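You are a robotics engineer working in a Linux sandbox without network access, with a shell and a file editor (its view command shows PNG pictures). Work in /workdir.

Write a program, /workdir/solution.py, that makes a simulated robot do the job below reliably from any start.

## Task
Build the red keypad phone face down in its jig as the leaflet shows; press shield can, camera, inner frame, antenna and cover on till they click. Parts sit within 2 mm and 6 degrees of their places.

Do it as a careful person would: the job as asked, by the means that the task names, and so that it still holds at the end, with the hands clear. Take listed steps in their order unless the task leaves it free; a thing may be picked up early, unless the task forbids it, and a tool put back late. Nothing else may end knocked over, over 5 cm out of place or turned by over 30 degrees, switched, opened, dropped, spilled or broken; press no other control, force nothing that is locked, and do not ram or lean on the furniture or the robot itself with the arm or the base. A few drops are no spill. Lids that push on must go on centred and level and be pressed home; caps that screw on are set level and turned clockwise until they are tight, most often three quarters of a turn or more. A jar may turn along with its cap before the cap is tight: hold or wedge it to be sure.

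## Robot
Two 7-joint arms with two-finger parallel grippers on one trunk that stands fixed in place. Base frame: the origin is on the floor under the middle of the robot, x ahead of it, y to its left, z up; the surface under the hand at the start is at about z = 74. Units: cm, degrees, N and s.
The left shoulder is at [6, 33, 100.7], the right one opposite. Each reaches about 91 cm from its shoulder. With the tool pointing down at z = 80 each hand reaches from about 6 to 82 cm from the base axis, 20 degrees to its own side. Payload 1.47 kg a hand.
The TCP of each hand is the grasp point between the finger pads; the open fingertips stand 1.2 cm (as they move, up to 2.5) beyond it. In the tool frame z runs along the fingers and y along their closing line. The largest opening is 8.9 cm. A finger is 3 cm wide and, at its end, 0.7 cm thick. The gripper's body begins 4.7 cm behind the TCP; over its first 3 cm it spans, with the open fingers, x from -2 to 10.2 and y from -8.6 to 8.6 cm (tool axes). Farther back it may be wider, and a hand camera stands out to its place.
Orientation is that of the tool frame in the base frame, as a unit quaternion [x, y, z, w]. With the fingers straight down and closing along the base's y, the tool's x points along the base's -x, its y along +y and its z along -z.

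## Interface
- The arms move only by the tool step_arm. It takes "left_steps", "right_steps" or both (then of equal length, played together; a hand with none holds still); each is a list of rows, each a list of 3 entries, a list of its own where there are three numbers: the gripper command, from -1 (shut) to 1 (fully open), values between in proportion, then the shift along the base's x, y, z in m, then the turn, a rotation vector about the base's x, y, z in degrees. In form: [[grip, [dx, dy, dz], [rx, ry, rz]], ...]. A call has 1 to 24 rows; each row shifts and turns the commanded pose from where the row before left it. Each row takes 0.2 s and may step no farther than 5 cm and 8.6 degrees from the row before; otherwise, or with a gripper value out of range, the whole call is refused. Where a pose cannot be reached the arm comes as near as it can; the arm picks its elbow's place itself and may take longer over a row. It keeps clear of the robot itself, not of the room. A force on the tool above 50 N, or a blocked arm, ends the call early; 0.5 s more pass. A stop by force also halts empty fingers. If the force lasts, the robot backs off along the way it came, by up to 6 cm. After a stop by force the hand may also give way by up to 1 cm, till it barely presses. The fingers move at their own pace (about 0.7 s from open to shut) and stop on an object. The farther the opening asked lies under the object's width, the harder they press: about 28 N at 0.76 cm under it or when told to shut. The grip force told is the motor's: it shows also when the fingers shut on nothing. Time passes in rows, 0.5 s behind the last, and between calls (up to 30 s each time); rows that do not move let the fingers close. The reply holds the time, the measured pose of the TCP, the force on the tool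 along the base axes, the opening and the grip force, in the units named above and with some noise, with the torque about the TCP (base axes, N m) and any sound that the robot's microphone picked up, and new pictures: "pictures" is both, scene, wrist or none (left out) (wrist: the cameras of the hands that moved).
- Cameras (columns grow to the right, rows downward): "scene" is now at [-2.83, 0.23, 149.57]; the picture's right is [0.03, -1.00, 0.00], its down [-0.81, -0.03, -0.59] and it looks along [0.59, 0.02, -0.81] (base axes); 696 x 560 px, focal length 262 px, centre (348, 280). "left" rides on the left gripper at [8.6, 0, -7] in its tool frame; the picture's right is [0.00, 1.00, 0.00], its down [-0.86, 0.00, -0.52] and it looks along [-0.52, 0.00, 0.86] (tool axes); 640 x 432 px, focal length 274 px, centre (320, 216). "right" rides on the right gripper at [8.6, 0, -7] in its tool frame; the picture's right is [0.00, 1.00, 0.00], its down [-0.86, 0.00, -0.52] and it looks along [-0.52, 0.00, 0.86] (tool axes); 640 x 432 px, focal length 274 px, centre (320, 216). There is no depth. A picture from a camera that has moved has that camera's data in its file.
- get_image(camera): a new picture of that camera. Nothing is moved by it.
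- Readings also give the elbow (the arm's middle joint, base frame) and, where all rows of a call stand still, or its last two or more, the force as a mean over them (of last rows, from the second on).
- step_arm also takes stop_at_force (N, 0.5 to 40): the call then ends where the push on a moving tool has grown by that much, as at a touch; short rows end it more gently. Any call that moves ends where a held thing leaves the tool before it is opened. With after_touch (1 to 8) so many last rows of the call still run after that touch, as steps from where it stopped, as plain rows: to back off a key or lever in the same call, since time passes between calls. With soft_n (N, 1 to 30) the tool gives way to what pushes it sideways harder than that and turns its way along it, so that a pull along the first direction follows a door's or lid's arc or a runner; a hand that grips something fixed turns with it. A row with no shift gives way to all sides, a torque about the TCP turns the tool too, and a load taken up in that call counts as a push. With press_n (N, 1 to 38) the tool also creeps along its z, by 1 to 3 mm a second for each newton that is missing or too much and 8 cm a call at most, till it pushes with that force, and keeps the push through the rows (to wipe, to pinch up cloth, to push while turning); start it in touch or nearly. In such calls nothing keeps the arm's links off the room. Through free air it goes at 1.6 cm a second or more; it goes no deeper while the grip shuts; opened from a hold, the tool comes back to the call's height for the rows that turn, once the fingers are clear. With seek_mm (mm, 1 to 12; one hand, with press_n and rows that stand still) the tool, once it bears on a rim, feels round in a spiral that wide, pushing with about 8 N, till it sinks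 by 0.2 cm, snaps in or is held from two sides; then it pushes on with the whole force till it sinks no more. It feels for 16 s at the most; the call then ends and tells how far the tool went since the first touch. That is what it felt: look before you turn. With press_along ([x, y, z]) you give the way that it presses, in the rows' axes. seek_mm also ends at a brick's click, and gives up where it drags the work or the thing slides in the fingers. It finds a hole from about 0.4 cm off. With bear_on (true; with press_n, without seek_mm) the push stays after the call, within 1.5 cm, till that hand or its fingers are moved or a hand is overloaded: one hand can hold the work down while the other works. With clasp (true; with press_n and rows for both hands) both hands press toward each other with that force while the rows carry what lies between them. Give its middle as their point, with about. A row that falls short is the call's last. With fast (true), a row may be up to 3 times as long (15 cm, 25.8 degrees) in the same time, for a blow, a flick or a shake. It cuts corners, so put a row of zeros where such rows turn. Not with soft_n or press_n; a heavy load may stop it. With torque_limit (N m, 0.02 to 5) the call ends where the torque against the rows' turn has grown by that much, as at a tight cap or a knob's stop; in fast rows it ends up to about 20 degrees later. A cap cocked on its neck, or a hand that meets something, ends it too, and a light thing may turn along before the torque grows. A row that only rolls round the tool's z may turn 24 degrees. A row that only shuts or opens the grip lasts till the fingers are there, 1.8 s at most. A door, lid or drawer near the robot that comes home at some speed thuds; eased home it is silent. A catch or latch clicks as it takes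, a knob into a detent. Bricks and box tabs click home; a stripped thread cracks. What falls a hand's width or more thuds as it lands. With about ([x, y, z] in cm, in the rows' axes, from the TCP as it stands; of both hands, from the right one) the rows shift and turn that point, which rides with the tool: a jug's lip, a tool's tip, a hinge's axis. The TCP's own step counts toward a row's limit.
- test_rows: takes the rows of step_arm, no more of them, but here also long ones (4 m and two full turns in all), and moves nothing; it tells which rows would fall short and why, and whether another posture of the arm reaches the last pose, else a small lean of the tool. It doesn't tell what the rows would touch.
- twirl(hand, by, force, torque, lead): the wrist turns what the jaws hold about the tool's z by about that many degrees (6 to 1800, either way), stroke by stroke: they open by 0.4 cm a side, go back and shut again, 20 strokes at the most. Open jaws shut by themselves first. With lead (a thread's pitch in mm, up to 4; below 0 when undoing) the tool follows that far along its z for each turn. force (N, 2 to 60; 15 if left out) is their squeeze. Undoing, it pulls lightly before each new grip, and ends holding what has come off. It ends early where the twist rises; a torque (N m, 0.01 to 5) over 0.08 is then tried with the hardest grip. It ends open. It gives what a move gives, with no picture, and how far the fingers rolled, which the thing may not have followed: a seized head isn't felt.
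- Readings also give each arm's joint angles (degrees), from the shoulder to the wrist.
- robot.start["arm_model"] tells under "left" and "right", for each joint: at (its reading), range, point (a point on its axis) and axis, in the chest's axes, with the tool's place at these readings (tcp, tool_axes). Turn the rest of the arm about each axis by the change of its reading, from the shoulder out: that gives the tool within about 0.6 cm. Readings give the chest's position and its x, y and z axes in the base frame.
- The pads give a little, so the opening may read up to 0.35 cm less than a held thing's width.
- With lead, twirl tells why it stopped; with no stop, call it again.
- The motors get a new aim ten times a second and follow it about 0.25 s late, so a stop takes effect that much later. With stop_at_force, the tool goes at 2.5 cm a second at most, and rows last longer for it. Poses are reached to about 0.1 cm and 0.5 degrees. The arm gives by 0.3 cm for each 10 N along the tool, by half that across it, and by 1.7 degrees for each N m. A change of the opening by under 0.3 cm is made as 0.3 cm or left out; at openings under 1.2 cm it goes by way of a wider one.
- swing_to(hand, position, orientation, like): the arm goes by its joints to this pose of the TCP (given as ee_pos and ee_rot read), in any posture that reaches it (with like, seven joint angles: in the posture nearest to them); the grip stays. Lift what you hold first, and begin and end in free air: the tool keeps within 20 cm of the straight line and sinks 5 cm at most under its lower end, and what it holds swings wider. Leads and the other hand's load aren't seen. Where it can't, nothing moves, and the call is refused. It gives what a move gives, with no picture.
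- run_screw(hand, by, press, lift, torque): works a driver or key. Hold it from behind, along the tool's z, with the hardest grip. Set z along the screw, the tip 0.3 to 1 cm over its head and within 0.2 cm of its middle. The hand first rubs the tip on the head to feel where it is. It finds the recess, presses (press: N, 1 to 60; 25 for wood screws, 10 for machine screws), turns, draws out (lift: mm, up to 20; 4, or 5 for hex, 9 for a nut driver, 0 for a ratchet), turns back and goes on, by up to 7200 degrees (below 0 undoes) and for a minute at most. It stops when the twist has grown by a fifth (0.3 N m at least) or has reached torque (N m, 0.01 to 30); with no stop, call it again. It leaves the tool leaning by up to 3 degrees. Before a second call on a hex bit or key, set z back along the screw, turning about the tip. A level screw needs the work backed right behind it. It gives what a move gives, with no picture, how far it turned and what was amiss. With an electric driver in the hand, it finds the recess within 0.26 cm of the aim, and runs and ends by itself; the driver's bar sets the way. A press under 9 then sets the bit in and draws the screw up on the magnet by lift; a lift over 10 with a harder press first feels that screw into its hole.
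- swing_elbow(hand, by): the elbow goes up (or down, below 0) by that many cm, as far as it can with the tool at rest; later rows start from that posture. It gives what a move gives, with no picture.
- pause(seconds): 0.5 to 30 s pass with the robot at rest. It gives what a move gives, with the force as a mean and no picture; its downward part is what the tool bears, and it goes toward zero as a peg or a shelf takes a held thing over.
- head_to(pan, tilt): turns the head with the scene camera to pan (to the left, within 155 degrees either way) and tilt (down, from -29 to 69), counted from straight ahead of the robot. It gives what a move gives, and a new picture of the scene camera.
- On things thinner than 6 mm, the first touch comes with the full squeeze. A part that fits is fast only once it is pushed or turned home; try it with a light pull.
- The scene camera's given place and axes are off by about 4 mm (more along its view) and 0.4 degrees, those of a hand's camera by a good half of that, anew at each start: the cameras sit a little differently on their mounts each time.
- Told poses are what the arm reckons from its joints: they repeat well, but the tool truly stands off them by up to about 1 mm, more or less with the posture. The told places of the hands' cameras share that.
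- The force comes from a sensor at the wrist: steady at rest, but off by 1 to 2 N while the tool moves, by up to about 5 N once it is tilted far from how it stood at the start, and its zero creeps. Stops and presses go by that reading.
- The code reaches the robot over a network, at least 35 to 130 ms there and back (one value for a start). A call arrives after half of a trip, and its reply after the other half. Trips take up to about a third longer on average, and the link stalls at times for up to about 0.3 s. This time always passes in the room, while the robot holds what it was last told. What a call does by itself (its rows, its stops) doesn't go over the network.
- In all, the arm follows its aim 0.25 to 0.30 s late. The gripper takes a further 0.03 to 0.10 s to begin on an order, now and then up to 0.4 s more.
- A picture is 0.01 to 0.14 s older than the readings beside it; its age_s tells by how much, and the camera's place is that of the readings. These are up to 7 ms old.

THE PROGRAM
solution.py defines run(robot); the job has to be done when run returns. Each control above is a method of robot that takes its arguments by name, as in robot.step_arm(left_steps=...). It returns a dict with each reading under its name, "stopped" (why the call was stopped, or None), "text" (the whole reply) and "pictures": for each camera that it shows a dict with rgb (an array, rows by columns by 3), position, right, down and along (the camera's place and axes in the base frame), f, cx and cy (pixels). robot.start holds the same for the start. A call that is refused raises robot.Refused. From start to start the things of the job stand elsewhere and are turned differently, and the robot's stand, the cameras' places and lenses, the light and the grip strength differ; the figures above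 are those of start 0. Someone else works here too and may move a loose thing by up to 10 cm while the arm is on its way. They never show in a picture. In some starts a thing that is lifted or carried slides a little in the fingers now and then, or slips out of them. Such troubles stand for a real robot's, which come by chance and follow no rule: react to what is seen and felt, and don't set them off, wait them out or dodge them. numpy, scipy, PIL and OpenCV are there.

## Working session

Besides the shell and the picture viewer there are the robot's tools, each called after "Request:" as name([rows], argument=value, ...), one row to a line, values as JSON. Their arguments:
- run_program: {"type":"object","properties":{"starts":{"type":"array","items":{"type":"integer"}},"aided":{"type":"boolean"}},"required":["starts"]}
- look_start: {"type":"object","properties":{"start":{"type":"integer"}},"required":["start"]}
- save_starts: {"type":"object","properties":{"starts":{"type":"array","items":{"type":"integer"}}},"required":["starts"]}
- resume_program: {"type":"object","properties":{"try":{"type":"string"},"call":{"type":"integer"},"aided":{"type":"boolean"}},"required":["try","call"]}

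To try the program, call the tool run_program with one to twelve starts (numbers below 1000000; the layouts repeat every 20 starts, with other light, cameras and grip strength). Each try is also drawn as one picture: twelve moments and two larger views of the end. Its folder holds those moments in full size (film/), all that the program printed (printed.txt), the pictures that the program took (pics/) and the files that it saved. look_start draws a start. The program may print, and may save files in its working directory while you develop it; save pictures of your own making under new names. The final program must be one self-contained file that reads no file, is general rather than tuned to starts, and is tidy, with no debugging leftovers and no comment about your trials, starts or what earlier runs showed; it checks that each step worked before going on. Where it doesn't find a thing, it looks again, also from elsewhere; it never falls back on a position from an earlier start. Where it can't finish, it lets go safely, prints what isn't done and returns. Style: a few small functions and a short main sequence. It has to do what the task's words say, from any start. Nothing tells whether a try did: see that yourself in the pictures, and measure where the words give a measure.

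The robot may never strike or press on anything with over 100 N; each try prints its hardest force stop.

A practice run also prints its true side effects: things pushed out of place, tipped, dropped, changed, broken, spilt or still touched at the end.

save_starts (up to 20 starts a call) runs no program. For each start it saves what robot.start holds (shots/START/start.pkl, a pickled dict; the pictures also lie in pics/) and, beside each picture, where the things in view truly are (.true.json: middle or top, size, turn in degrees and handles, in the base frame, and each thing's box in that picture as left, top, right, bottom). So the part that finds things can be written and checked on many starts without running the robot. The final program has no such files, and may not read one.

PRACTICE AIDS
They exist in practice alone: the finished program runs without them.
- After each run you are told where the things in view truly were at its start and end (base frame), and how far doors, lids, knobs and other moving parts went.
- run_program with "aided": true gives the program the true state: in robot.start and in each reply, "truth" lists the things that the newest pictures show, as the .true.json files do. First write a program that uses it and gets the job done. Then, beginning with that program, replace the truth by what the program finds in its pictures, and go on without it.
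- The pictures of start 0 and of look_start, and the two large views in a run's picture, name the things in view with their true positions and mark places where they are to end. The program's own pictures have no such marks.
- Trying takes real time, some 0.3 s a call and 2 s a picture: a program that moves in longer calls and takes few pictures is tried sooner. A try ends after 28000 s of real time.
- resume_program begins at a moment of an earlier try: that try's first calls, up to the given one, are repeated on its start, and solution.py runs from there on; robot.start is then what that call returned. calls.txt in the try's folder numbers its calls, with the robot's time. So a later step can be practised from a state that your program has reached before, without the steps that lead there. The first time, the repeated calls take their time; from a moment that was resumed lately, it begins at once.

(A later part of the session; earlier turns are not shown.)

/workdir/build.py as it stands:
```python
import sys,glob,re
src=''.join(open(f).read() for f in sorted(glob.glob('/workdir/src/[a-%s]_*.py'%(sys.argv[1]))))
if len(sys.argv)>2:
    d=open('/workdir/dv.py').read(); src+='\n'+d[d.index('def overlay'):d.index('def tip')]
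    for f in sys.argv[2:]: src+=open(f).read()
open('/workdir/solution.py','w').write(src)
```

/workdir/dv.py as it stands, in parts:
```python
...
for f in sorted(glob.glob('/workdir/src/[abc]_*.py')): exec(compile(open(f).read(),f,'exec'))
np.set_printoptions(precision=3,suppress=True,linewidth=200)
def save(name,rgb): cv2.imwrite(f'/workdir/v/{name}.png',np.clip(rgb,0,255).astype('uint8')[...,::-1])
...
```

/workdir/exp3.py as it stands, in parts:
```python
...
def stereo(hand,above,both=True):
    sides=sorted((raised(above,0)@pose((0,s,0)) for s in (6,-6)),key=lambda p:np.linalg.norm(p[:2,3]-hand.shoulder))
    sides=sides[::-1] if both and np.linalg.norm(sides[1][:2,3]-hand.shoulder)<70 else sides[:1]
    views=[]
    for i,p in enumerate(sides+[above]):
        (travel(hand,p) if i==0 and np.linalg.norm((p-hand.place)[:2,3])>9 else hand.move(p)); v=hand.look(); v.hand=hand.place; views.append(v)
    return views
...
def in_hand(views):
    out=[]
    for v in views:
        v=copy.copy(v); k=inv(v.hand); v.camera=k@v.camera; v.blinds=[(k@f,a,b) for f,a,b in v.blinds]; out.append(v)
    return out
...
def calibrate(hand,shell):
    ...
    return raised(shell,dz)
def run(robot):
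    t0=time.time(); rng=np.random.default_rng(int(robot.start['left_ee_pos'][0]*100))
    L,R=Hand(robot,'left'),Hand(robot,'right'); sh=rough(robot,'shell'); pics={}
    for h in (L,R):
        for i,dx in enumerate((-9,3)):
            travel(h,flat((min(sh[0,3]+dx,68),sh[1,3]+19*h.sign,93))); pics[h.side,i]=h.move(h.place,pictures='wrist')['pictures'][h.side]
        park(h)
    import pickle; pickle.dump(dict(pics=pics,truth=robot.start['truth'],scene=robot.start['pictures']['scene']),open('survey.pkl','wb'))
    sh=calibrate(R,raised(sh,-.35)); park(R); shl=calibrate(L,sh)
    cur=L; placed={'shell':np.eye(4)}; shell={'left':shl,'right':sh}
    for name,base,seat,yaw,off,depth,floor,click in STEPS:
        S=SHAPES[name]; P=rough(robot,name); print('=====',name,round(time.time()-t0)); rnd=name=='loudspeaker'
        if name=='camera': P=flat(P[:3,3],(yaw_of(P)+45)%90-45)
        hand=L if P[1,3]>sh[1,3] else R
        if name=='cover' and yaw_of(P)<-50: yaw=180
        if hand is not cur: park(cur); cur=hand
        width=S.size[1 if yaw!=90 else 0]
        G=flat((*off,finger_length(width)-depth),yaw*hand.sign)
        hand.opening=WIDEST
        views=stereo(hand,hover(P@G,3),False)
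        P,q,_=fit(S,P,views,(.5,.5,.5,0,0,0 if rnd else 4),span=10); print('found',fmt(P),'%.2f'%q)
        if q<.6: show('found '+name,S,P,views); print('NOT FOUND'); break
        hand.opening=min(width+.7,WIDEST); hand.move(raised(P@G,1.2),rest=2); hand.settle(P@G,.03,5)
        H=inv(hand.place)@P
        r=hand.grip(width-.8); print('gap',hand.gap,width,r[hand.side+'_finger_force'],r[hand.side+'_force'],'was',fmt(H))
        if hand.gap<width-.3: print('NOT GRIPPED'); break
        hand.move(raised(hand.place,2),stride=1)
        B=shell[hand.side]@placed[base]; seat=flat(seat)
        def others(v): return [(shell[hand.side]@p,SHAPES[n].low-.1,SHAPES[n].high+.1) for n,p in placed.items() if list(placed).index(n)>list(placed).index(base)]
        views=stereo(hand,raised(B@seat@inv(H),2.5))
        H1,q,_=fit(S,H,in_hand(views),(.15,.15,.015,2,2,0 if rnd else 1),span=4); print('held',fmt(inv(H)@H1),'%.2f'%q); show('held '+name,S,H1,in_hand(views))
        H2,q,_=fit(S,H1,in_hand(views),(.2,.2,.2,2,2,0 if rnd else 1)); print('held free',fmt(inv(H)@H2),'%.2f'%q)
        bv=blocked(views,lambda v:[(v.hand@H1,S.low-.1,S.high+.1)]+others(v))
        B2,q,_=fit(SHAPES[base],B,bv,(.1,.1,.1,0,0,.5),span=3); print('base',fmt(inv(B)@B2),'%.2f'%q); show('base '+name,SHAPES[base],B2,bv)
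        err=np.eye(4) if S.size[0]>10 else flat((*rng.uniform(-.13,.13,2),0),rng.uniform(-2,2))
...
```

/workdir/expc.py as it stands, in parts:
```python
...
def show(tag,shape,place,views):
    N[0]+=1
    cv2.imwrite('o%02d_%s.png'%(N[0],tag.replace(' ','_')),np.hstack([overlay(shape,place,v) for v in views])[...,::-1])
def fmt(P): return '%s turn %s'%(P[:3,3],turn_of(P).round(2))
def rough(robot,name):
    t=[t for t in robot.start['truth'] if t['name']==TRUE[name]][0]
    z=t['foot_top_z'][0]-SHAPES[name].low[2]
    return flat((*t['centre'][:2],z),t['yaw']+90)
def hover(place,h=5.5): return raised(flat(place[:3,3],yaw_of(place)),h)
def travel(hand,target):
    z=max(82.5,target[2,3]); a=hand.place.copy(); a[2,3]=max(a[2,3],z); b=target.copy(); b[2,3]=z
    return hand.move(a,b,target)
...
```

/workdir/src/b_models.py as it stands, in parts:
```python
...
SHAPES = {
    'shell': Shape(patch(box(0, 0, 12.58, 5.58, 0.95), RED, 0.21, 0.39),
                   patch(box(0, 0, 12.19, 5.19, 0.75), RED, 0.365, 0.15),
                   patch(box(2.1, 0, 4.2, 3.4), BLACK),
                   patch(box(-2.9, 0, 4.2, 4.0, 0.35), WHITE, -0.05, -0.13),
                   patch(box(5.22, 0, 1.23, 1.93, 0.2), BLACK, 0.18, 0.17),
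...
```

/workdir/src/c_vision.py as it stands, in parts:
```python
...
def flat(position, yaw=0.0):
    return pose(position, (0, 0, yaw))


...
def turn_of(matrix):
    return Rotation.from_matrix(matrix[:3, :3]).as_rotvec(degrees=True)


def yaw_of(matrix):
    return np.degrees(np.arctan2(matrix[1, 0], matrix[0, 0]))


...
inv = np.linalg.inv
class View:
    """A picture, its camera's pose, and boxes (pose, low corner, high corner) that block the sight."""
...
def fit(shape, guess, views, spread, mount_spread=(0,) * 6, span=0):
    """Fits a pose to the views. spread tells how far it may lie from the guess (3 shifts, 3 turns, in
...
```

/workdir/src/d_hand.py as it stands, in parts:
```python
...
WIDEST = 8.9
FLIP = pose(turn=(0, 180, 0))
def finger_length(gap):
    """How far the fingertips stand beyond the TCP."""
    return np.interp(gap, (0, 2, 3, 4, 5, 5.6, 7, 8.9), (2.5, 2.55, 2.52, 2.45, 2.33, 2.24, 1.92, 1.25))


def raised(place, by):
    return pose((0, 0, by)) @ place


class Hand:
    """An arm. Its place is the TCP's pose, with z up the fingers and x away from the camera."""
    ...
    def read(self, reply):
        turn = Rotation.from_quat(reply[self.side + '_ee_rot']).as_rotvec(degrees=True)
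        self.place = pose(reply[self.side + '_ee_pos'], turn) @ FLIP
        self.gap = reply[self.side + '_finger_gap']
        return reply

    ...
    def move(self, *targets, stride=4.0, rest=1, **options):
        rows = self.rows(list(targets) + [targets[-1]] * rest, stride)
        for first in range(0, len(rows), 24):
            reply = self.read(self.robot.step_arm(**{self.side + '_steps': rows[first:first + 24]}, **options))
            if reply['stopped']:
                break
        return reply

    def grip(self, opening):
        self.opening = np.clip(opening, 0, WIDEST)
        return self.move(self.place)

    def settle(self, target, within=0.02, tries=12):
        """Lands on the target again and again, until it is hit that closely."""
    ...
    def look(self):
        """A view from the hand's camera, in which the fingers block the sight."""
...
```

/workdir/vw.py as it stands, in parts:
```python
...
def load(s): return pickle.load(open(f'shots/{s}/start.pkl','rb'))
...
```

```bash
cd /workdir && python - <<'E'
import re
s=open('exp3.py').read()
head=s[:s.index('def run(robot):')]
open('expd.py','w').write(head+'''
LIKE=[30,-10,-10,112,-3,78,-120]
def home(hand):
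    p=flat((42,48*hand.sign,100),60*hand.sign)@FLIP
    r=hand.read(hand.robot.swing_to(hand=hand.side,position=list(p[:3,3]),orientation=list(Rotation.from_matrix(p[:3,:3]).as_quat()),like=LIKE))
    print('home',hand.side,r[hand.side+'_joint angles'],r['stopped'],fmt(hand.place))
''')
open('exp4.py','w').write('''
def run(robot):
    L,R=Hand(robot,'left'),Hand(robot,'right'); sh=rough(robot,'shell')
    home(L); home(R); hand=R
    travel(R,flat(sh[:3,3]+(0,-4,12))); sh=calibrate(R,raised(sh,-.35))
    rng=np.random.default_rng(int(robot.start['left_ee_pos'][0]*100))
    for name in ('shield can','keymat','loudspeaker','antenna'):
        S=SHAPES[name]; P=rough(robot,name); width=S.size[1]; rnd=name=='loudspeaker'; print('=====',name)
        for depth,dy in ((.45,0),(.45,.12),(.45,-.12),(.7,.12),(.7,-.12)):
            hand.opening=WIDEST; G=flat((0,0,finger_length(width)-depth))
            views=stereo(hand,hover(P@G,3),False)
            P,q,_=fit(S,P,views,(.5,.5,.3,0,0,0 if rnd else 4),span=10)
            if q<.6: print('lost',q); break
            def state(tag):
                v=hand.look(); v.hand=hand.place
                H1,q,_=fit(S,H,in_hand([v]),(.2,.2,.03,4,4,0 if rnd else 1),span=4); e=inv(H)@H1
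                print('   %-8s'%tag,'gap %.2f'%hand.gap,fmt(e),'%.2f'%q,'hand',(hand.place-h0)[:3,3]); show(name+tag,S,H1,in_hand([v]))
            hand.opening=width+.8; hand.move(raised(P@G,1.2),rest=2); hand.settle(P@G@flat((0,dy,0)),.03,4)
            H=inv(hand.place)@P; h0=hand.place; print('try',depth,dy,fmt(P),hand.robot.pause(seconds=.5)['right_joint angles'])
            state('before')
            r=hand.grip(width-.8); state('shut')
            r=hand.grip(width+.35); state('eased')
            r=hand.grip(width-.8); state('again')
            hand.move(raised(hand.place,1.5),stride=1); state('lifted')
            hand.move(raised(h0,.05),stride=.5); hand.grip(width+.5); hand.move(raised(hand.place,2))
    home(R)
''')
E
sed -i 's/(2.5, 2.55, 2.52, 2.45, 2.33, 2.24, 1.92, 1.25)/(2.46, 2.55, 2.52, 2.45, 2.33, 2.24, 1.92, 1.25)/' src/d_hand.py
python build.py d expc.py expd.py exp4.py && python -c "import solution"
```

```text
(no output)
```

Request:
run_program(starts=[10,9], aided=true)

```text
start 10: the program ran to its end; ended at 521 s after 441 calls; force stops 0; side effects: none; picture: runs/012_start10/film.png
truly, at the start (base frame, cm): gold earpiece middle [42.0, -24.5, 75.5], turned -90.0 degrees; small screen middle [31.0, 12.5, 75.5], turned -90.0 degrees; white keymat middle [33.0, -16.5, 75.5], turned -90.0 degrees; green main board middle [44.5, 12.5, 75.5], turned -90.0 degrees; blue vibration motor middle [49.0, -24.5, 75.6], turned -90.0 degrees; yellow sim card middle [34.5, -25.0, 75.3], turned -90.0 degrees; round loudspeaker middle [42.0, -16.5, 75.5], turned -90.0 degrees; white battery pack middle [31.0, 4.0, 75.5], turned -90.0 degrees; shield can middle [49.0, -16.5, 75.2], turned -90.0 degrees; square camera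 middle [30.3, -26.4, 75.0], turned -162.0 degrees; grey inner frame middle [44.5, 4.0, 75.0], turned -90.0 degrees; orange antenna middle [49.0, -32.0, 75.5], turned -90.0 degrees; red battery cover middle [35.1, 21.2, 75.4], turned 81.0 degrees; red face shell middle [44.0, -6.0, 75.9], turned -90.0 degrees; blue job board middle [40.0, -6.0, 75.9], turned -90.0 degrees; keypad phone leaflet middle [70.6, 1.1, 87.3], turned -92.0 degrees
truly, at the end (base frame, cm): gold earpiece middle [42.0, -24.5, 75.5], turned -90.0 degrees; small screen middle [31.0, 12.5, 75.5], turned -90.0 degrees; white keymat middle [32.9, -16.3, 75.5], turned -90.0 degrees; green main board middle [44.5, 12.5, 75.5], turned -90.0 degrees; blue vibration motor middle [49.0, -24.5, 75.6], turned -90.0 degrees; yellow sim card middle [34.5, -25.0, 75.3], turned -90.0 degrees; round loudspeaker middle [42.0, -16.3, 75.5], turned -89.0 degrees; white battery pack middle [31.0, 4.0, 75.5], turned -90.0 degrees; shield can middle [48.8, -16.2, 75.2], turned -90.0 degrees; square camera middle [30.3, -26.4, 75.0], turned -162.0 degrees; grey inner frame middle [44.5, 4.0, 75.0], turned -90.0 degrees; orange antenna middle [49.0, -31.7, 75.5], turned -91.0 degrees; red battery cover middle [35.1, 21.2, 75.4], turned 81.0 degrees; white usb lead middle [48.7, 55.3, 74.2]; white wide usb plug middle [46.6, 64.7, 74.4], turned 0.0 degrees; white small usb plug middle [50.8, 64.7, 74.4], turned 0.0 degrees
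1 -31.862  75.754] turn [ 0.    0.   -0.13] [-49.4, 19.4, 49.3, 136.4, -26.8, 33.1, -158.5]
   before   gap 3.36 [-0.046 -0.019 -0.   ] turn [ 0.06 -1.71  0.24] 0.99 hand [0.01 0.   0.01]
   shut     gap 2.64 [0.213 0.142 0.005] turn [ 6.94  3.75 -0.45] 0.46 hand [ 0.01 -0.01  0.01]
   eased    gap 2.89 [-0.006  0.198  0.01 ] turn [ 0.61 -0.96 -0.43] 1.00 hand [ 0.01 -0.01  0.01]
   again    gap 2.60 [0.034 0.198 0.01 ] turn [-1.3  -1.   -0.14] 1.00 hand [ 0.01 -0.01  0.01]
   lifted   gap 2.60 [0.012 0.196 0.006] turn [-0.96 -0.64 -0.26] 0.99 hand [0.05 0.04 1.5 ]
try 0.45 -0.12 [ 49.033 -31.702  75.785] turn [ 0.    0.   -1.16] [-50.0, 20.1, 49.9, 135.9, -28.2, 34.2, -156.9]
   before   gap 3.36 [-0.004  0.019 -0.001] turn [-0.34 -0.55  0.13] 1.00 hand [-0.01  0.    0.  ]
   shut     gap 2.60 [ 0.031 -0.055  0.023] turn [-4.48 -1.28  0.19] 1.00 hand [-0.01  0.    0.  ]
   eased    gap 2.93 [-0.005 -0.088  0.   ] turn [-0.53 -0.58  0.03] 1.00 hand [-0.01  0.    0.  ]
   again    gap 2.60 [ 0.062 -0.071  0.033] turn [-0.63 -1.33 -0.02] 0.99 hand [-0.01  0.    0.  ]
   lifted   gap 2.60 [ 0.031 -0.029  0.016] turn [-0.59 -1.3  -0.14] 0.99 hand [ 0.01 -0.07  1.49]
try 0.7 0.12 [ 49.013 -31.721  75.766] turn [ 0.   0.  -1.1] [-48.7, 20.4, 49.1, 135.7, -28.4, 34.3, -156.1]
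   before   gap 3.36 [0.019 0.015 0.017] turn [-0.64 -0.84 -0.44] 0.99 hand [-0.01  0.    0.  ]
   shut     gap 2.60 [0.096 0.052 0.028] turn [-5.71 -1.56  0.4 ] 0.92 hand [-0.01 -0.08  0.04]
   eased    gap 2.89 [-0.013  0.222 -0.005] turn [-0.18 -0.72  0.26] 0.99 hand [-0.01 -0.08  0.04]
   again    gap 2.60 [-0.008  0.22  -0.003] turn [-1.37 -0.88 -0.05] 0.99 hand [-0.01 -0.08  0.04]
   lifted   gap 2.60 [ 0.03   0.155 -0.013] turn [-1.16  0.21 -0.04] 0.99 hand [-0.02  0.04  1.5 ]
try 0.7 -0.12 [ 49.004 -31.602  75.771] turn [ 0.    0.   -1.05] [-48.8, 20.0, 48.8, 136.2, -28.1, 33.3, -156.7]
   before   gap 3.36 [-0.014  0.028  0.004] turn [-0.41 -0.98 -0.26] 1.00 hand [ 0.   -0.01  0.  ]
   shut     gap 2.60 [ 0.031 -0.013  0.017] turn [-2.09 -0.99  0.15] 0.99 hand [-0.01  0.   -0.01]
   eased    gap 2.89 [ 0.019 -0.033 -0.004] turn [ 0.03 -1.21 -0.14] 1.00 hand [-0.01  0.   -0.01]
   again    gap 2.60 [ 0.064 -0.026  0.031] turn [ 1.12 -1.52 -0.16] 0.99 hand [-0.01  0.   -0.01]
   lifted   gap 2.60 [ 0.072 -0.016  0.026] turn [ 1.32 -0.88 -0.15] 0.98 hand [0.01 0.06 1.5 ]
home right [14.1, -19.8, -32.5, 128.1, -11.2, 69.3, -132.9] None [ 41.99 -47.97 100.01] turn [ -0.     0.12 -59.9 ]

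start 9: the program ran to its end; ended at 555 s after 443 calls; force stops 0; side effects: none; picture: runs/012_start9/film.png
truly, at the start (base frame, cm): gold earpiece middle [42.0, -29.5, 75.5], turned -90.0 degrees; small screen middle [31.0, 7.5, 75.5], turned -90.0 degrees; white keymat middle [33.0, -21.5, 75.5], turned -90.0 degrees; green main board middle [44.5, 7.5, 75.5], turned -90.0 degrees; blue vibration motor middle [49.0, -29.5, 75.6], turned -90.0 degrees; yellow sim card middle [34.5, -30.0, 75.3], turned -90.0 degrees; round loudspeaker middle [42.0, -21.5, 75.5], turned -90.0 degrees; white battery pack middle [31.0, -1.0, 75.5], turned -90.0 degrees; shield can middle [49.0, -21.5, 75.2], turned -90.0 degrees; square camera middle [52.7, -33.5, 75.0], turned -12.0 degrees; grey inner frame middle [47.9, 22.6, 75.0], turned -148.0 degrees; orange antenna middle [49.0, -37.0, 75.5], turned -90.0 degrees; red battery cover middle [32.2, 16.9, 75.4], turned 111.0 degrees; red face shell middle [44.0, -11.0, 75.9], turned -90.0 degrees; blue job board middle [40.0, -11.0, 75.9], turned -90.0 degrees; keypad phone leaflet middle [70.6, -10.8, 87.3], turned -93.0 degrees
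truly, at the end (base frame, cm): gold earpiece middle [42.0, -29.5, 75.5], turned -90.0 degrees; small screen middle [31.0, 7.5, 75.5], turned -90.0 degrees; white keymat middle [33.1, -21.3, 75.5], turned -89.0 degrees; green main board middle [44.5, 7.5, 75.5], turned -90.0 degrees; blue vibration motor middle [49.0, -29.5, 75.6], turned -90.0 degrees; yellow sim card middle [34.5, -30.0, 75.3], turned -90.0 degrees; round loudspeaker middle [42.1, -21.2, 75.5], turned -90.0 degrees; white battery pack middle [31.0, -1.0, 75.5], turned -90.0 degrees; shield can middle [49.2, -21.1, 75.3], turned -83.0 degrees; square camera middle [52.7, -33.5, 75.0], turned -12.0 degrees; grey inner frame middle [47.9, 22.6, 75.0], turned -148.0 degrees; orange antenna middle [49.2, -36.6, 75.5], turned -91.0 degrees; red battery cover middle [32.2, 16.9, 75.4], turned 111.0 degrees; white usb lead middle [48.7, 50.3, 74.2]; white wide usb plug middle [46.6, 59.7, 74.4], turned 0.0 degrees; white small usb plug middle [50.8, 59.7, 74.4], turned 0.0 degrees
9 hand [0.   0.05 1.49]
try 0.45 0.12 [ 49.06  -36.732  75.768] turn [ 0.   0.  -0.8] [-46.0, 16.8, 39.8, 136.1, -19.8, 32.4, -169.8]
   before   gap 3.36 [ 0.008 -0.021 -0.022] turn [ 0.02  0.39 -0.  ] 1.00 hand [0. 0. 0.]
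   shut     gap 2.65 [ 0.15  -0.141  0.004] turn [ 0.8   5.55 -0.1 ] 0.45 hand [0. 0. 0.]
   eased    gap 2.88 [ 0.115  0.186 -0.019] turn [-0.07 -0.23 -0.46] 1.00 hand [0. 0. 0.]
   again    gap 2.60 [ 0.117  0.161 -0.002] turn [-1.11 -0.65 -0.14] 1.00 hand [0. 0. 0.]
   lifted   gap 2.60 [0.094 0.174 0.005] turn [-0.98  0.24 -0.15] 0.99 hand [-0.03 -0.06  1.48]
try 0.45 -0.12 [ 49.131 -36.485  75.741] turn [ 0.    0.   -1.13] [-45.4, 16.6, 39.2, 136.5, -19.7, 31.7, -169.5]
   before   gap 3.36 [-0.009 -0.019  0.006] turn [-0.19 -1.64 -0.17] 1.00 hand [-0.01  0.02  0.  ]
   shut     gap 2.60 [ 0.014 -0.039  0.006] turn [-1.67 -0.67  0.1 ] 0.99 hand [-0.01  0.02  0.  ]
   eased    gap 2.88 [-0.021 -0.05   0.006] turn [ 0.15 -1.67  0.07] 1.00 hand [-0.01  0.02  0.  ]
   again    gap 2.60 [ 0.053 -0.041  0.018] turn [-1.55 -0.93  0.05] 1.00 hand [-0.01  0.02  0.  ]
   lifted   gap 2.60 [ 0.043 -0.058  0.019] turn [-1.75 -0.18 -0.06] 1.00 hand [0.01 0.03 1.48]
try 0.7 0.12 [ 49.126 -36.515  75.722] turn [ 0.    0.   -1.21] [-46.3, 18.0, 40.4, 135.6, -21.9, 32.8, -167.6]
   before   gap 3.36 [0.025 0.001 0.021] turn [ 0.45 -1.76  0.28] 1.00 hand [-0.01  0.    0.  ]
   shut     gap 2.55 [ 0.003  0.163 -0.002] turn [ 0.2  -0.88  0.09] 0.36 hand [ 0.01 -0.15  0.  ]
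   eased    gap 2.92 [0.096 0.109 0.018] turn [ 0.39 -1.38 -0.02] 1.00 hand [ 0.01  0.05 -0.02]
   again    gap 2.60 [0.149 0.178 0.027] turn [-2.98 -0.58  0.15] 1.00 hand [ 0.02 -0.14  0.  ]
   lifted   gap 2.60 [0.125 0.169 0.013] turn [-3.18 -0.01  0.05] 1.00 hand [0.03 0.05 1.48]
try 0.7 -0.12 [ 49.232 -36.354  75.759] turn [ 0.    0.   -0.73] [-46.1, 17.5, 40.1, 136.0, -21.4, 32.1, -168.3]
   before   gap 3.40 [ 0.015 -0.025 -0.011] turn [-0.34  0.28 -0.3 ] 1.00 hand [0. 0. 0.]
   shut     gap 2.60 [ 0.034 -0.076  0.015] turn [-3.09 -1.12  0.16] 1.00 hand [ 0.01 -0.02  0.  ]
   eased    gap 2.88 [ 0.013 -0.102  0.001] turn [-0.05 -2.45 -0.24] 0.99 hand [ 0.   -0.02  0.  ]
   again    gap 2.60 [ 0.054 -0.096  0.024] turn [-1.26 -1.15 -0.01] 0.99 hand [ 0.01 -0.03  0.  ]
   lifted   gap 2.60 [ 0.059 -0.081  0.008] turn [-1.24 -0.75 -0.01] 1.00 hand [0.05 0.01 1.47]
home right [13.7, -19.9, -32.2, 128.3, -11.3, 69.0, -132.8] None [ 41.95 -48.06  99.96] turn [ -0.12  -0.12 -60.  ]
```

```bash
cd /workdir; python - <<'E'
import re,glob
def nums(s): return [float(x) for x in re.findall(r'-?\d+\.\d*(?:e-?\d+)?',s)]
for f in sorted(glob.glob('runs/012*/printed.txt')):
    print(f); line=''
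    for l in open(f):
        k=l.split()[0]; n=nums(l)
        if k in('home','cal','=====','touch','lost'): print(line+'\n'*(line!='')+re.sub(r'\s+',' ',l)[:140]); line=''
        elif k=='try':
            if line: print(line)
            line=' '.join(l.split()[1:3]).ljust(11)
        else: line+='| %s y%5.2f r%5.1f q%.1f '%(k[:2],n[2],n[4],n[7])
E
python - <<'E'
import cv2,glob,numpy as np
fs=sorted(glob.glob('/workdir/runs/012_start9/o*antenna*.png'))
ims=[]
for f in fs[5:10]+fs[15:20]:
    im=cv2.resize(cv2.imread(f),(300,300)); cv2.putText(im,f.split('/')[-1][:-4],(5,20),0,.6,(0,255,255),2); ims.append(im)
cv2.imwrite('/workdir/v/a.png',np.vstack([np.hstack(ims[:5]),np.hstack(ims[5:])]))
E
```

```text
runs/012_start10/printed.txt
home left [13.6, -19.7, -32.0, 128.1, -11.0, 69.2, -133.2] None [ 42.05 47.94 100.04] turn [ 0. -0. 59.75] 
home right [11.8, -19.4, -30.5, 128.3, -10.4, 69.0, -133.4] None [ 41.96 -47.99 99.96] turn [ -0. -0. -60.16] 
cal [44.057 -5.929 75.201] turn [ 0. 0. -0.01] 0.8606206527554842 mount [-0.016 -0.138 0.039] turn [-0.09 -0.22 -0.24] 
touch [] 4.56 [-1.2, -0.8, 4.2] dz 0.176 floor 75.377 
touch [] 4.6 [-1.3, -1.0, 4.7] dz 0.171 floor 75.372 
touch [] 0.0 [-0.8, 0.3, 4.1] dz 0.159 floor 75.360 
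===== shield can 
0.45 0     | be y-0.00 r -0.1 q1.0 | sh y 0.04 r  3.3 q1.0 | ea y 0.03 r  0.2 q0.9 | ag y 0.04 r  1.5 q0.9 | li y 0.04 r  1.5 q1.0 
0.45 0.12  | be y-0.03 r  0.4 q0.9 | sh y 0.14 r  0.3 q1.0 | ea y 0.13 r  0.0 q1.0 | ag y 0.14 r -0.2 q0.9 | li y 0.11 r -0.2 q1.0 
0.45 -0.12 | be y-0.03 r  0.1 q0.9 | sh y-0.10 r -2.2 q0.9 | ea y-0.10 r  0.3 q0.9 | ag y-0.11 r -0.7 q0.9 | li y-0.09 r -0.8 q1.0 
0.7 0.12   | be y-0.01 r  0.1 q1.0 | sh y 0.20 r -0.3 q1.0 | ea y 0.20 r -0.3 q0.9 | ag y 0.20 r -0.5 q1.0 | li y 0.22 r -0.3 q1.0 
0.7 -0.12  | be y-0.02 r  0.1 q0.9 | sh y-0.10 r -2.4 q0.9 | ea y-0.11 r -0.2 q0.9 | ag y-0.11 r -0.1 q0.9 | li y-0.08 r  0.0 q0.9 
===== keymat 
0.45 0     | be y 0.02 r  0.0 q1.0 | sh y 0.05 r  2.7 q1.0 | ea y 0.06 r -0.1 q1.0 | ag y 0.06 r -1.0 q1.0 | li y 0.09 r -0.9 q1.0 
0.45 0.12  | be y 0.00 r  0.2 q1.0 | sh y 0.16 r  7.5 q1.0 | ea y 0.21 r -0.0 q1.0 | ag y 0.18 r -1.4 q1.0 | li y 0.20 r -1.4 q1.0 
0.45 -0.12 | be y-0.01 r  0.0 q1.0 | sh y-0.11 r -1.8 q1.0 | ea y-0.11 r  0.1 q1.0 | ag y-0.11 r  0.8 q1.0 | li y-0.13 r  0.8 q1.0 
0.7 0.12   | be y 0.01 r  0.1 q1.0 | sh y 0.17 r  9.2 q0.9 | ea y 0.24 r -0.0 q1.0 | ag y 0.19 r -1.0 q1.0 | li y 0.17 r -1.0 q1.0 
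0.7 -0.12  | be y 0.01 r -0.0 q1.0 | sh y-0.08 r -2.3 q1.0 | ea y-0.09 r  0.0 q1.0 | ag y-0.09 r  1.0 q1.0 | li y-0.08 r  0.9 q1.0 
===== loudspeaker 
0.45 0     | be y-0.04 r  0.1 q0.9 | sh y 0.01 r  4.0 q0.9 | ea y 0.05 r  0.4 q0.9 | ag y 0.03 r -1.4 q0.9 | li y 0.04 r -1.2 q1.0 
0.45 0.12  | be y 0.03 r  0.4 q0.9 | sh y 0.15 r  9.5 q0.9 | ea y 0.17 r  0.3 q0.9 | ag y 0.18 r  0.9 q0.9 | li y 0.13 r  0.4 q0.9 
0.45 -0.12 | be y-0.01 r  0.1 q0.9 | sh y-0.09 r -0.9 q1.0 | ea y-0.10 r  0.3 q0.9 | ag y-0.10 r  2.0 q0.9 | li y-0.07 r  1.8 q1.0 
0.7 0.12   | be y-0.02 r  0.4 q0.9 | sh y 0.20 r  0.6 q0.9 | ea y 0.19 r  0.0 q0.9 | ag y 0.20 r  1.9 q0.9 | li y 0.17 r  1.8 q1.0 
0.7 -0.12  | be y-0.01 r  0.0 q0.9 | sh y-0.10 r  0.2 q0.9 | ea y-0.10 r  0.3 q0.9 | ag y-0.10 r -0.6 q0.9 | li y-0.10 r -0.4 q1.0 
===== antenna 
0.45 0     | be y-0.00 r -0.1 q1.0 | sh y 0.01 r -0.2 q1.0 | ea y 0.01 r  0.1 q1.0 | ag y 0.00 r  1.7 q1.0 | li y 0.03 r  2.0 q1.0 
0.45 0.12  | be y-0.02 r  0.1 q1.0 | sh y 0.14 r  6.9 q0.5 | ea y 0.20 r  0.6 q1.0 | ag y 0.20 r -1.3 q1.0 | li y 0.20 r -1.0 q1.0 
0.45 -0.12 | be y 0.02 r -0.3 q1.0 | sh y-0.06 r -4.5 q1.0 | ea y-0.09 r -0.5 q1.0 | ag y-0.07 r -0.6 q1.0 | li y-0.03 r -0.6 q1.0 
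0.7 0.12   | be y 0.01 r -0.6 q1.0 | sh y 0.05 r -5.7 q0.9 | ea y 0.22 r -0.2 q1.0 | ag y 0.22 r -1.4 q1.0 | li y 0.15 r -1.2 q1.0 
0.7 -0.12  | be y 0.03 r -0.4 q1.0 | sh y-0.01 r -2.1 q1.0 | ea y-0.03 r  0.0 q1.0 | ag y-0.03 r  1.1 q1.0 | li y-0.02 r  1.3 q1.0 
home right [14.1, -19.8, -32.5, 128.1, -11.2, 69.3, -132.9] None [ 41.99 -47.97 100.01] turn [ -0. 0.12 -59.9 ] 
runs/012_start9/printed.txt
home left [14.0, -19.8, -32.6, 128.1, -11.1, 69.2, -133.2] None [41.92 48.06 99.96] turn [-0.12 0.24 59.9 ] 
home right [13.4, -19.8, -32.0, 128.2, -11.0, 69.0, -133.1] None [ 42. -48.02 100.06] turn [ -0. -0.12 -60. ] 
cal [ 44.014 -10.858 75.331] turn [ 0. 0. -0.07] 0.8465253555138181 mount [-0.09 0.038 -0.04 ] turn [-0.03 -0.02 -0.01] 
touch [] 4.65 [-1.3, -0.4, 4.4] dz 0.017 floor 75.348 
touch [] 4.65 [-1.3, -0.5, 4.7] dz 0.037 floor 75.368 
touch [] 0.0 [0.4, -1.9, 4.2] dz 0.029 floor 75.360 
===== shield can 
0.45 0     | be y 0.06 r  0.1 q1.0 | sh y 0.08 r  2.6 q1.0 | ea y 0.07 r  0.0 q1.0 | ag y 0.08 r  1.4 q1.0 | li y 0.09 r  1.4 q1.0 
0.45 0.12  | be y-0.01 r  0.3 q0.9 | sh y 0.23 r  0.4 q1.0 | ea y 0.23 r  0.1 q1.0 | ag y 0.23 r  0.2 q1.0 | li y 0.20 r  0.2 q1.0 
0.45 -0.12 | be y-0.04 r -5.5 q1.0 | sh y-0.10 r -9.8 q1.0 | ea y-0.14 r  0.0 q1.0 | ag y-0.12 r  0.6 q1.0 | li y-0.10 r  0.6 q1.0 
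0.7 0.12   | be y 0.00 r -0.0 q1.0 | sh y 0.22 r  0.5 q1.0 | ea y 0.01 r  0.4 q1.0 | ag y 0.20 r  0.4 q1.0 | li y 0.20 r  0.5 q1.0 
0.7 -0.12  | be y-0.01 r -5.4 q1.0 | sh y-0.00 r -5.5 q1.0 | ea y-0.00 r -5.4 q1.0 | ag y-0.01 r -5.2 q1.0 | li y-0.03 r -5.4 q1.0 
===== keymat 
0.45 0     | be y-0.00 r  0.1 q1.0 | sh y 0.05 r  2.3 q1.0 | ea y 0.04 r  0.1 q1.0 | ag y 0.03 r  1.2 q1.0 | li y 0.09 r  1.2 q1.0 
0.45 0.12  | be y-0.02 r  0.3 q1.0 | sh y 0.13 r  5.8 q1.0 | ea y 0.17 r  0.0 q1.0 | ag y 0.14 r -1.2 q1.0 | li y 0.14 r -1.2 q1.0 
0.45 -0.12 | be y 0.01 r  0.1 q1.0 | sh y-0.10 r -2.7 q1.0 | ea y-0.11 r  0.1 q1.0 | ag y-0.11 r  1.0 q1.0 | li y-0.12 r  1.0 q1.0 
0.7 0.12   | be y 0.01 r  0.3 q1.0 | sh y 0.13 r  5.3 q1.0 | ea y 0.16 r -0.4 q1.0 | ag y 0.14 r -1.4 q1.0 | li y 0.17 r -1.5 q1.0 
0.7 -0.12  | be y 0.01 r  0.2 q1.0 | sh y-0.06 r -2.3 q1.0 | ea y-0.08 r  0.1 q1.0 | ag y-0.07 r  1.1 q1.0 | li y-0.09 r  1.1 q1.0 
===== loudspeaker 
0.45 0     | be y-0.01 r  0.5 q0.9 | sh y 0.02 r  3.5 q1.0 | ea y 0.02 r  0.4 q1.0 | ag y 0.03 r  1.5 q1.0 | li y 0.04 r  1.6 q1.0 
0.45 0.12  | be y-0.05 r  0.3 q0.9 | sh y 0.19 r -1.2 q0.9 | ea y 0.19 r  0.3 q0.9 | ag y 0.19 r -0.8 q1.0 | li y 0.22 r -0.7 q0.9 
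0.45 -0.12 | be y-0.01 r  0.6 q0.9 | sh y-0.08 r -1.5 q1.0 | ea y-0.09 r  0.2 q1.0 | ag y-0.09 r  2.0 q0.9 | li y-0.13 r  2.1 q0.9 
0.7 0.12   | be y-0.00 r  0.5 q0.9 | sh y 0.13 r  2.2 q0.9 | ea y 0.12 r  0.1 q0.9 | ag y 0.13 r  1.7 q0.9 | li y 0.16 r  1.8 q0.9 
0.7 -0.12  | be y-0.02 r  0.3 q1.0 | sh y-0.07 r -2.7 q0.9 | ea y-0.07 r  0.2 q0.9 | ag y-0.08 r -0.8 q0.9 | li y-0.10 r -0.7 q0.9 
===== antenna 
0.45 0     | be y 0.00 r  0.1 q1.0 | sh y 0.12 r -3.0 q1.0 | ea y 0.10 r  1.8 q1.0 | ag y 0.11 r  1.8 q1.0 | li y 0.07 r  1.5 q1.0 
0.45 0.12  | be y-0.02 r  0.0 q1.0 | sh y-0.14 r  0.8 q0.5 | ea y 0.19 r -0.1 q1.0 | ag y 0.16 r -1.1 q1.0 | li y 0.17 r -1.0 q1.0 
0.45 -0.12 | be y-0.02 r -0.2 q1.0 | sh y-0.04 r -1.7 q1.0 | ea y-0.05 r  0.1 q1.0 | ag y-0.04 r -1.6 q1.0 | li y-0.06 r -1.8 q1.0 
0.7 0.12   | be y 0.00 r  0.5 q1.0 | sh y 0.16 r  0.2 q0.4 | ea y 0.11 r  0.4 q1.0 | ag y 0.18 r -3.0 q1.0 | li y 0.17 r -3.2 q1.0 
0.7 -0.12  | be y-0.03 r -0.3 q1.0 | sh y-0.08 r -3.1 q1.0 | ea y-0.10 r -0.1 q1.0 | ag y-0.10 r -1.3 q1.0 | li y-0.08 r -1.2 q1.0 
home right [13.7, -19.9, -32.2, 128.3, -11.3, 69.0, -132.8] None [ 41.95 -48.06 99.96] turn [ -0.12 -0.12 -60. ] 
```

View /workdir/v/a.png

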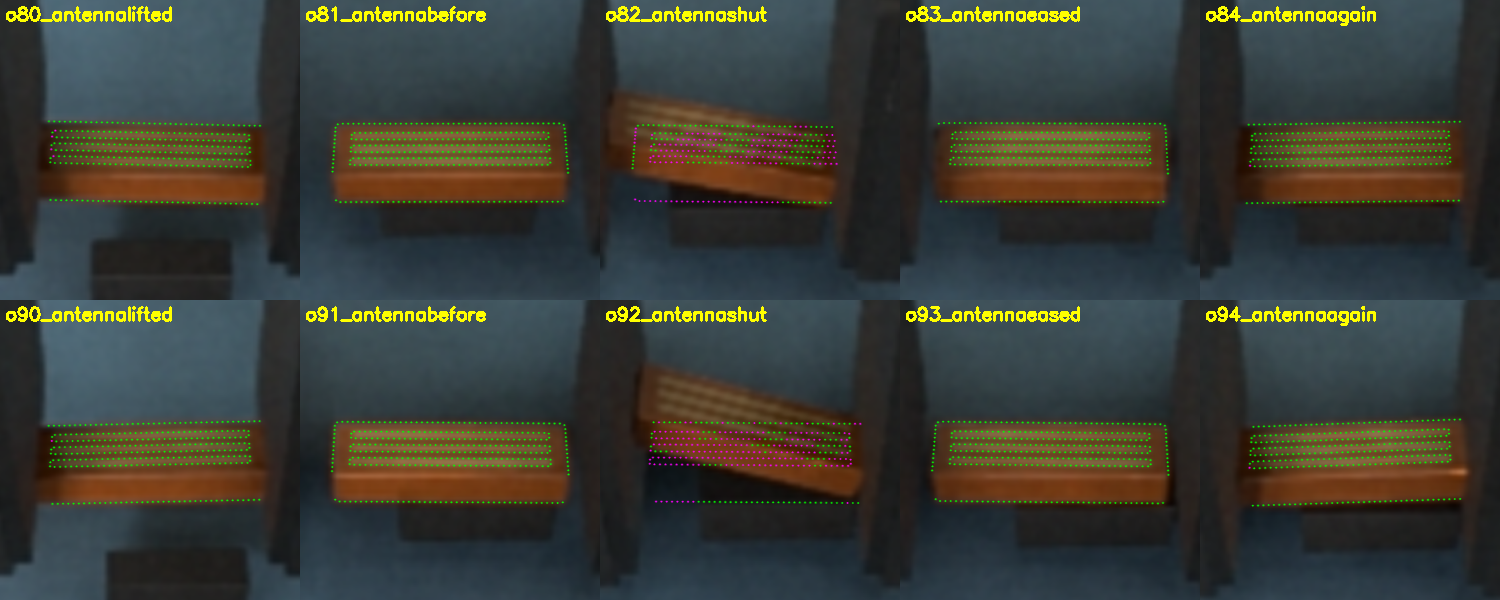

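```bash
cd /workdir && cat > ld.py <<'E'
import glob,json,pickle,copy
for f in sorted(glob.glob('/workdir/src/[abcd]_*.py')): exec(compile(open(f).read(),f,'exec'))
d=open('/workdir/dv.py').read(); exec(d[d.index('np.set_print'):d.index('def tip')])
def fmt(P): return '%s turn %s'%(P[:3,3],turn_of(P).round(2))
CAM=np.eye(4); CAM[:3,3]=(-8.6,0,7); CAM[:3,:3]=np.c_[(0,1,0),(.857,0,.515),(.515,0,-.857)]
def picture(f):
    p=json.load(open(f)); p['rgb']=cv2.imread(f[:-5]+'.png')[...,::-1]; return p
def blinds(place,gap):
    tip, half = finger_length(gap), gap / 2
    b = [(place, np.array([-3, -9, 4.5]), np.array([3, 9, 20]))]
    for side in (place, place @ flat((0, 0, 0), 180)):
        b += [(side, np.array([-1.6, half - 0.1, -tip - 0.1]), np.array([1.6, half + 0.9, 3])),
                   (side, np.array([-1.6, half, 1.5 - tip]), np.array([1.6, half + 1.6, 6])),
                   (side, np.array([-1.8, half - 1, 4 - tip]), np.array([1.8, 9, 6]))]
    return b
def view(f,gap=8.9,mount=np.eye(4)):
    v=View(picture(f),mount); v.hand=v.told@inv(CAM); v.blinds=blinds(v.hand,gap); v.file=f; return v
def files(run,side): return [f for f in sorted(glob.glob(f'/workdir/runs/{run}/pics/*_{side}.json')) if not f.split('/')[-1].startswith('000')]
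E
cat > t2.py <<'E'
exec(open('ld.py').read())
import time
SH={1:(54,-1),2:(49,-6),10:(44,-6),12:(44,-6),13:(49,-1),18:(44,-1)}
S=SHAPES['shell']
for st,xy in SH.items():
  for side in ('right','left'):
    fs=files(f'011_start{st}',side)[2:7]
    for dz in (-.3,.3):
        views=[view(f) for f in fs]; sh=flat((xy[0]+.2,xy[1]-.2,75.37+dz),1); mount=np.eye(4); out=''
        for span in (14,6,3,0):
            sh,q,m=fit(S,sh,views,(.5,.5,.5,0,0,3),(.25,.25,.25,.3,.3,.3),span=span); mount=mount@m
            for v in views: v.camera=v.told@mount
            out+=' %.2f'%q
        print(st,side,dz,out,fmt(sh),'|',fmt(mount))
E
time python t2.py
```

```text
1 right -0.3  0.51 0.57 0.71 0.85 [54.113 -0.968 75.305] turn [ 0.    0.   -0.06] | [ 0.024 -0.136  0.437] turn [-0.21 -0.11 -0.07]
1 right 0.3  0.86 0.86 0.86 0.86 [54.113 -0.966 75.872] turn [ 0.    0.   -0.03] | [ 0.018  0.156 -0.047] turn [-0.21 -0.08 -0.08]
1 left -0.3  0.51 0.79 0.86 0.86 [53.979 -1.015 75.551] turn [0.   0.   0.09] | [ 0.053 -0.246  0.219] turn [-0.49 -0.06  0.01]
1 left 0.3  0.86 0.86 0.86 0.86 [53.979 -1.014 76.081] turn [0.   0.   0.09] | [ 0.052  0.028 -0.234] turn [-0.5  -0.06  0.01]
2 right -0.3  0.88 0.88 0.88 0.88 [48.976 -6.025 75.095] turn [0.   0.   0.04] | [-0.011 -0.096 -0.036] turn [-0.32  0.2   0.26]
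2 right 0.3  0.88 0.88 0.88 0.88 [48.976 -6.025 75.213] turn [0.   0.   0.04] | [-0.011 -0.036 -0.137] turn [-0.32  0.2   0.26]
2 left -0.3  0.88 0.88 0.88 0.88 [49.058 -5.945 75.28 ] turn [0.   0.   0.14] | [ 0.129 -0.16   0.036] turn [-0.14 -0.12 -0.07]
2 left 0.3  0.88 0.88 0.88 0.88 [49.057 -5.946 75.391] turn [0.   0.   0.14] | [ 0.129 -0.102 -0.059] turn [-0.14 -0.12 -0.07]
10 right -0.3  0.89 0.89 0.89 0.89 [44.192 -6.044 75.291] turn [ 0.    0.   -0.17] | [-0.096  0.023  0.062] turn [-0.12 -0.32 -0.1 ]
10 right 0.3  0.89 0.89 0.89 0.89 [44.187 -6.045 75.411] turn [ 0.    0.   -0.17] | [-0.096  0.081 -0.043] turn [-0.12 -0.32 -0.1 ]
10 left -0.3  0.83 0.83 0.83 0.83 [44.037 -6.004 75.481] turn [ 0.    0.   -0.12] | [0.071 0.056 0.075] turn [ 0.09 -0.16  0.03]
10 left 0.3  0.83 0.83 0.83 0.83 [44.036 -6.004 75.6  ] turn [ 0.    0.   -0.12] | [ 0.071  0.118 -0.027] turn [ 0.09 -0.16  0.03]
12 right -0.3  0.80 0.83 0.82 0.82 [43.959 -5.961 75.464] turn [ 0.    0.   -0.01] | [ 0.016 -0.169  0.056] turn [-0.28  0.03  0.33]
12 right 0.3  0.82 0.82 0.83 0.82 [43.959 -5.961 75.595] turn [ 0.    0.   -0.01] | [ 0.017 -0.103 -0.056] turn [-0.28  0.03  0.33]
12 left -0.3  0.86 0.86 0.86 0.86 [43.991 -5.963 75.658] turn [0.   0.   0.11] | [0.12  0.195 0.078] turn [-0.33 -0.23 -0.41]
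12 left 0.3  0.86 0.86 0.86 0.86 [43.991 -5.963 75.771] turn [0.   0.   0.12] | [ 0.12   0.253 -0.018] turn [-0.33 -0.23 -0.41]
13 right -0.3  0.86 0.86 0.86 0.86 [48.904 -0.961 74.937] turn [ 0.    0.   -0.05] | [-0.141 -0.245 -0.016] turn [-0.04  0.05  0.35]
13 right 0.3  0.86 0.86 0.86 0.86 [48.904 -0.962 75.053] turn [ 0.    0.   -0.05] | [-0.141 -0.184 -0.116] turn [-0.04  0.05  0.35]
13 left -0.3  0.86 0.86 0.86 0.86 [49.048 -0.946 75.496] turn [0. 0. 0.] | [ 0.153 -0.215  0.048] turn [-0.07 -0.19 -0.17]
13 left 0.3  0.86 0.86 0.86 0.86 [49.048 -0.946 75.601] turn [0. 0. 0.] | [ 0.154 -0.162 -0.041] turn [-0.07 -0.19 -0.17]
18 right -0.3  0.81 0.81 0.81 0.81 [44.062 -0.961 75.231] turn [0.   0.   0.13] | [-0.184 -0.028 -0.016] turn [-0.66  0.38 -0.04]
18 right 0.3  0.81 0.81 0.81 0.81 [44.062 -0.961 75.344] turn [0.   0.   0.13] | [-0.184  0.03  -0.113] turn [-0.66  0.38 -0.04]
18 left -0.3  0.75 0.75 0.75 0.75 [44.003 -0.995 75.292] turn [ 0.    0.   -0.06] | [ 0.253 -0.16  -0.029] turn [-0.08 -0.21 -0.  ]
18 left 0.3  0.75 0.75 0.75 0.75 [44.002 -0.995 75.412] turn [ 0.    0.   -0.06] | [ 0.252 -0.098 -0.132] turn [-0.08 -0.21 -0.  ]
real	0m27.319s
user	0m46.953s
sys	0m0.578s
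```

```bash
cd /workdir && cat > t3.py <<'E'
exec(open('ld.py').read())
SH={2:(49,-6),12:(44,-6),13:(49,-1),18:(44,-1)}
S=SHAPES['shell']
for st,xy in SH.items():
    side='right'; F=files(f'011_start{st}',side); fs=F[2:7]
    views=[view(f) for f in fs]; sh=flat((xy[0],xy[1],75.5),0); mount=np.eye(4)
    for span in (14,6,3,0):
        sh,q,m=fit(S,sh,views,(.5,.5,.5,0,0,3),(.25,.25,.25,.3,.3,.3),span=span); mount=mount@m
        for v in views: v.camera=v.told@mount
    print(st,fmt(sh))
    for i,f in enumerate(F[2:16]):
        v=view(f,8.9 if i not in (7,8,9) else 4.5,mount)
        if i in (5,6): continue
        if i in(7,8,9): v.blinds.append((v.hand,np.array([-2.4,-2.4,-2.4]),np.array([2.4,2.4,-1.8])))
        P,q,_=fit(S,sh,[v],(.2,.2,0,0,0,1),span=3); P2,q2,_=fit(S,sh,[v],(.2,.2,.2,0,0,1),span=3)
        print('  ',i,(v.hand-sh)[:3,3].round(1),round(yaw_of(v.hand)),(P-sh)[:2,3],'%.2f %.2f'%(yaw_of(P)-yaw_of(sh),q),(P2-sh)[:3,3],json.load(open(f)).get('age_s'))
E
python t3.py
```

```text
2 [48.976 -6.025 75.18 ] turn [0.   0.   0.04]
   0 [0.1 4.  5.4] 0 [0.014 0.006] -0.06 0.91 [ 0.016  0.005 -0.011] 0.048
   1 [ 0.1 -4.   5.3] 0 [-0.005 -0.02 ] 0.03 0.91 [-0.008 -0.021  0.011] 0.052
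   2 [ 4.  -0.   5.3] 0 [-0.01   0.012] 0.01 0.93 [-0.01   0.012 -0.   ] 0.021
   3 [-3.1 -3.1  5.4] -90 [ 0.001 -0.003] 0.00 0.82 [ 0.    -0.002  0.008] 0.041
   4 [ 3.  -3.   5.4] -90 [-0.     0.003] 0.01 0.82 [-0.001  0.002 -0.003] 0.041
   7 [-2.9  5.9  4.8] 0 [0.023 0.032] 0.08 0.74 [0.007 0.048 0.035] 0.029
   8 [-2.9 -6.   4.7] 0 [0.018 0.049] -0.03 0.76 [-0.001  0.028  0.041] 0.042
   9 [-2.8 -0.1  4.8] 0 [0.009 0.042] -0.02 0.86 [0.001 0.042 0.02 ] 0.023
   10 [-2.9 -5.9  5.5] 0 [0.029 0.03 ] 0.05 0.73 [0.017 0.025 0.027] 0.052
   11 [-2.9  0.   5.5] 0 [0.009 0.031] 0.01 0.82 [-0.005  0.031  0.041] 0.03
   12 [-2.9 -6.   5.5] 0 [0.022 0.026] 0.03 0.75 [0.015 0.023 0.015] 0.048
   13 [-2.9  0.   5.5] 0 [0.044 0.028] -0.01 0.75 [0.029 0.028 0.035] 0.05
12 [43.959 -5.961 75.562] turn [ 0.    0.   -0.01]
   0 [0.  4.  4.9] 0 [-0.01   0.002] -0.06 0.81 [-0.004 -0.    -0.022] 0.121
   1 [ 0.  -4.1  4.9] 0 [-0.002 -0.001] 0.04 0.79 [-0.011 -0.004  0.033] 0.115
   2 [ 4.1 -0.   4.9] 0 [ 0.011 -0.001] 0.01 0.94 [ 0.017 -0.    -0.023] 0.119
   3 [-3.  -3.1  5. ] -90 [-0.002  0.004] -0.03 0.79 [-0.002  0.006  0.012] 0.105
   4 [ 3.  -3.1  5. ] -90 [ 0.002 -0.004] 0.02 0.80 [ 0.002 -0.003  0.007] 0.089
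   7 [-2.9  6.   4.4] 0 [0.001 0.031] 0.24 0.74 [-0.013  0.048  0.03 ] 0.091
   8 [-2.9 -6.   4.4] 0 [0.029 0.029] 0.03 0.67 [-0.021 -0.01   0.107] 0.109
   9 [-2.9 -0.   4.4] 0 [0.006 0.02 ] 0.07 0.75 [-0.016  0.022  0.049] 0.105
   10 [-2.9 -5.9  5.2] 0 [0.05  0.048] 0.06 0.57 [-0.004  0.025  0.109] 0.118
   11 [-2.9  0.1  5.1] 0 [0.088 0.044] -0.01 0.66 [0.014 0.042 0.058] 0.09
   12 [-2.9 -6.   5.2] 0 [0.048 0.023] 0.11 0.59 [-0.003  0.     0.107] 0.118
   13 [-3.   0.1  5.1] 0 [0.079 0.028] -0.01 0.65 [0.006 0.026 0.055] 0.104
13 [48.904 -0.961 75.021] turn [ 0.    0.   -0.05]
   0 [0.1 4.1 5.6] 0 [-0.006  0.013] -0.03 0.89 [ 0.     0.011 -0.019] 0.025
   1 [ 0.1 -4.   5.5] 0 [ 0.002 -0.007] -0.02 0.87 [-0.005 -0.01   0.035] 0.043
   2 [4.1 0.  5.4] 0 [ 0.002 -0.006] 0.01 0.92 [ 0.002 -0.006 -0.002] 0.023
   3 [-3.  -3.   5.5] -90 [ 0.006 -0.   ] 0.01 0.81 [ 0.007 -0.002 -0.011] 0.026
   4 [ 3.  -3.1  5.5] -90 [-0.006 -0.   ] 0.01 0.80 [-0.006 -0.001 -0.004] 0.03
   7 [-3.   6.   5.1] 0 [0.014 0.016] 0.19 0.71 [0.002 0.027 0.022] 0.032
   8 [-3.  -6.   4.9] 0 [0.041 0.012] -0.10 0.79 [ 0.005 -0.019  0.072] 0.026
   9 [-3.  0.  5.] 0 [-0.007  0.021] -0.00 0.87 [-0.005  0.021 -0.005] 0.042
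   10 [-2.9 -5.9  5.6] 0 [0.017 0.014] 0.05 0.70 [ 0.022  0.016 -0.01 ] 0.041
   11 [-2.9  0.   5.6] 0 [0.015 0.019] 0.03 0.77 [0.012 0.019 0.008] 0.024
   12 [-2.9 -6.   5.7] 0 [0.034 0.003] 0.05 0.72 [ 0.016 -0.004  0.037] 0.052
   13 [-2.9  0.1  5.6] 0 [0.032 0.032] -0.00 0.76 [0.023 0.031 0.025] 0.034
18 [44.062 -0.961 75.311] turn [0.   0.   0.13]
   0 [-0.   3.8  5.2] 0 [ 0.012 -0.005] 0.01 0.83 [ 0.014 -0.006 -0.009] 0.046
   1 [ 0.  -4.1  5.2] 0 [-0.008 -0.009] 0.02 0.77 [-0.017 -0.011  0.029] 0.035
   2 [ 4.1 -0.1  5.2] 0 [-0.003  0.014] 0.04 0.89 [ 0.001  0.014 -0.015] 0.021
   3 [-3.1 -3.1  5.2] -90 [-0.002 -0.001] -0.02 0.78 [-0.003 -0.     0.005] 0.046
   4 [ 3.  -3.1  5.2] -90 [0.003 0.001] -0.04 0.80 [ 0.004 -0.002 -0.015] 0.042
   7 [-2.8  6.   4.9] 0 [0.045 0.06 ] 0.36 0.70 [0.033 0.073 0.026] 0.015
   8 [-2.7 -6.   4.9] 0 [0.036 0.084] 0.09 0.69 [-0.021  0.034  0.118] 0.027
   9 [-2.8 -0.   4.9] 0 [0.004 0.067] 0.04 0.82 [-0.008  0.063  0.027] 0.036
   10 [-2.8 -6.   5.4] 0 [0.022 0.062] 0.07 0.65 [-0.003  0.051  0.055] 0.029
   11 [-2.8  0.1  5.6] 1 [0.031 0.06 ] 0.06 0.70 [0.014 0.059 0.042] 0.038
   12 [-2.7 -6.   5.5] 0 [0.023 0.049] 0.10 0.63 [-0.005  0.036  0.062] 0.026
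   13 [-2.8  0.   5.5] 0 [0.039 0.053] 0.05 0.69 [0.023 0.053 0.032] 0.035
```

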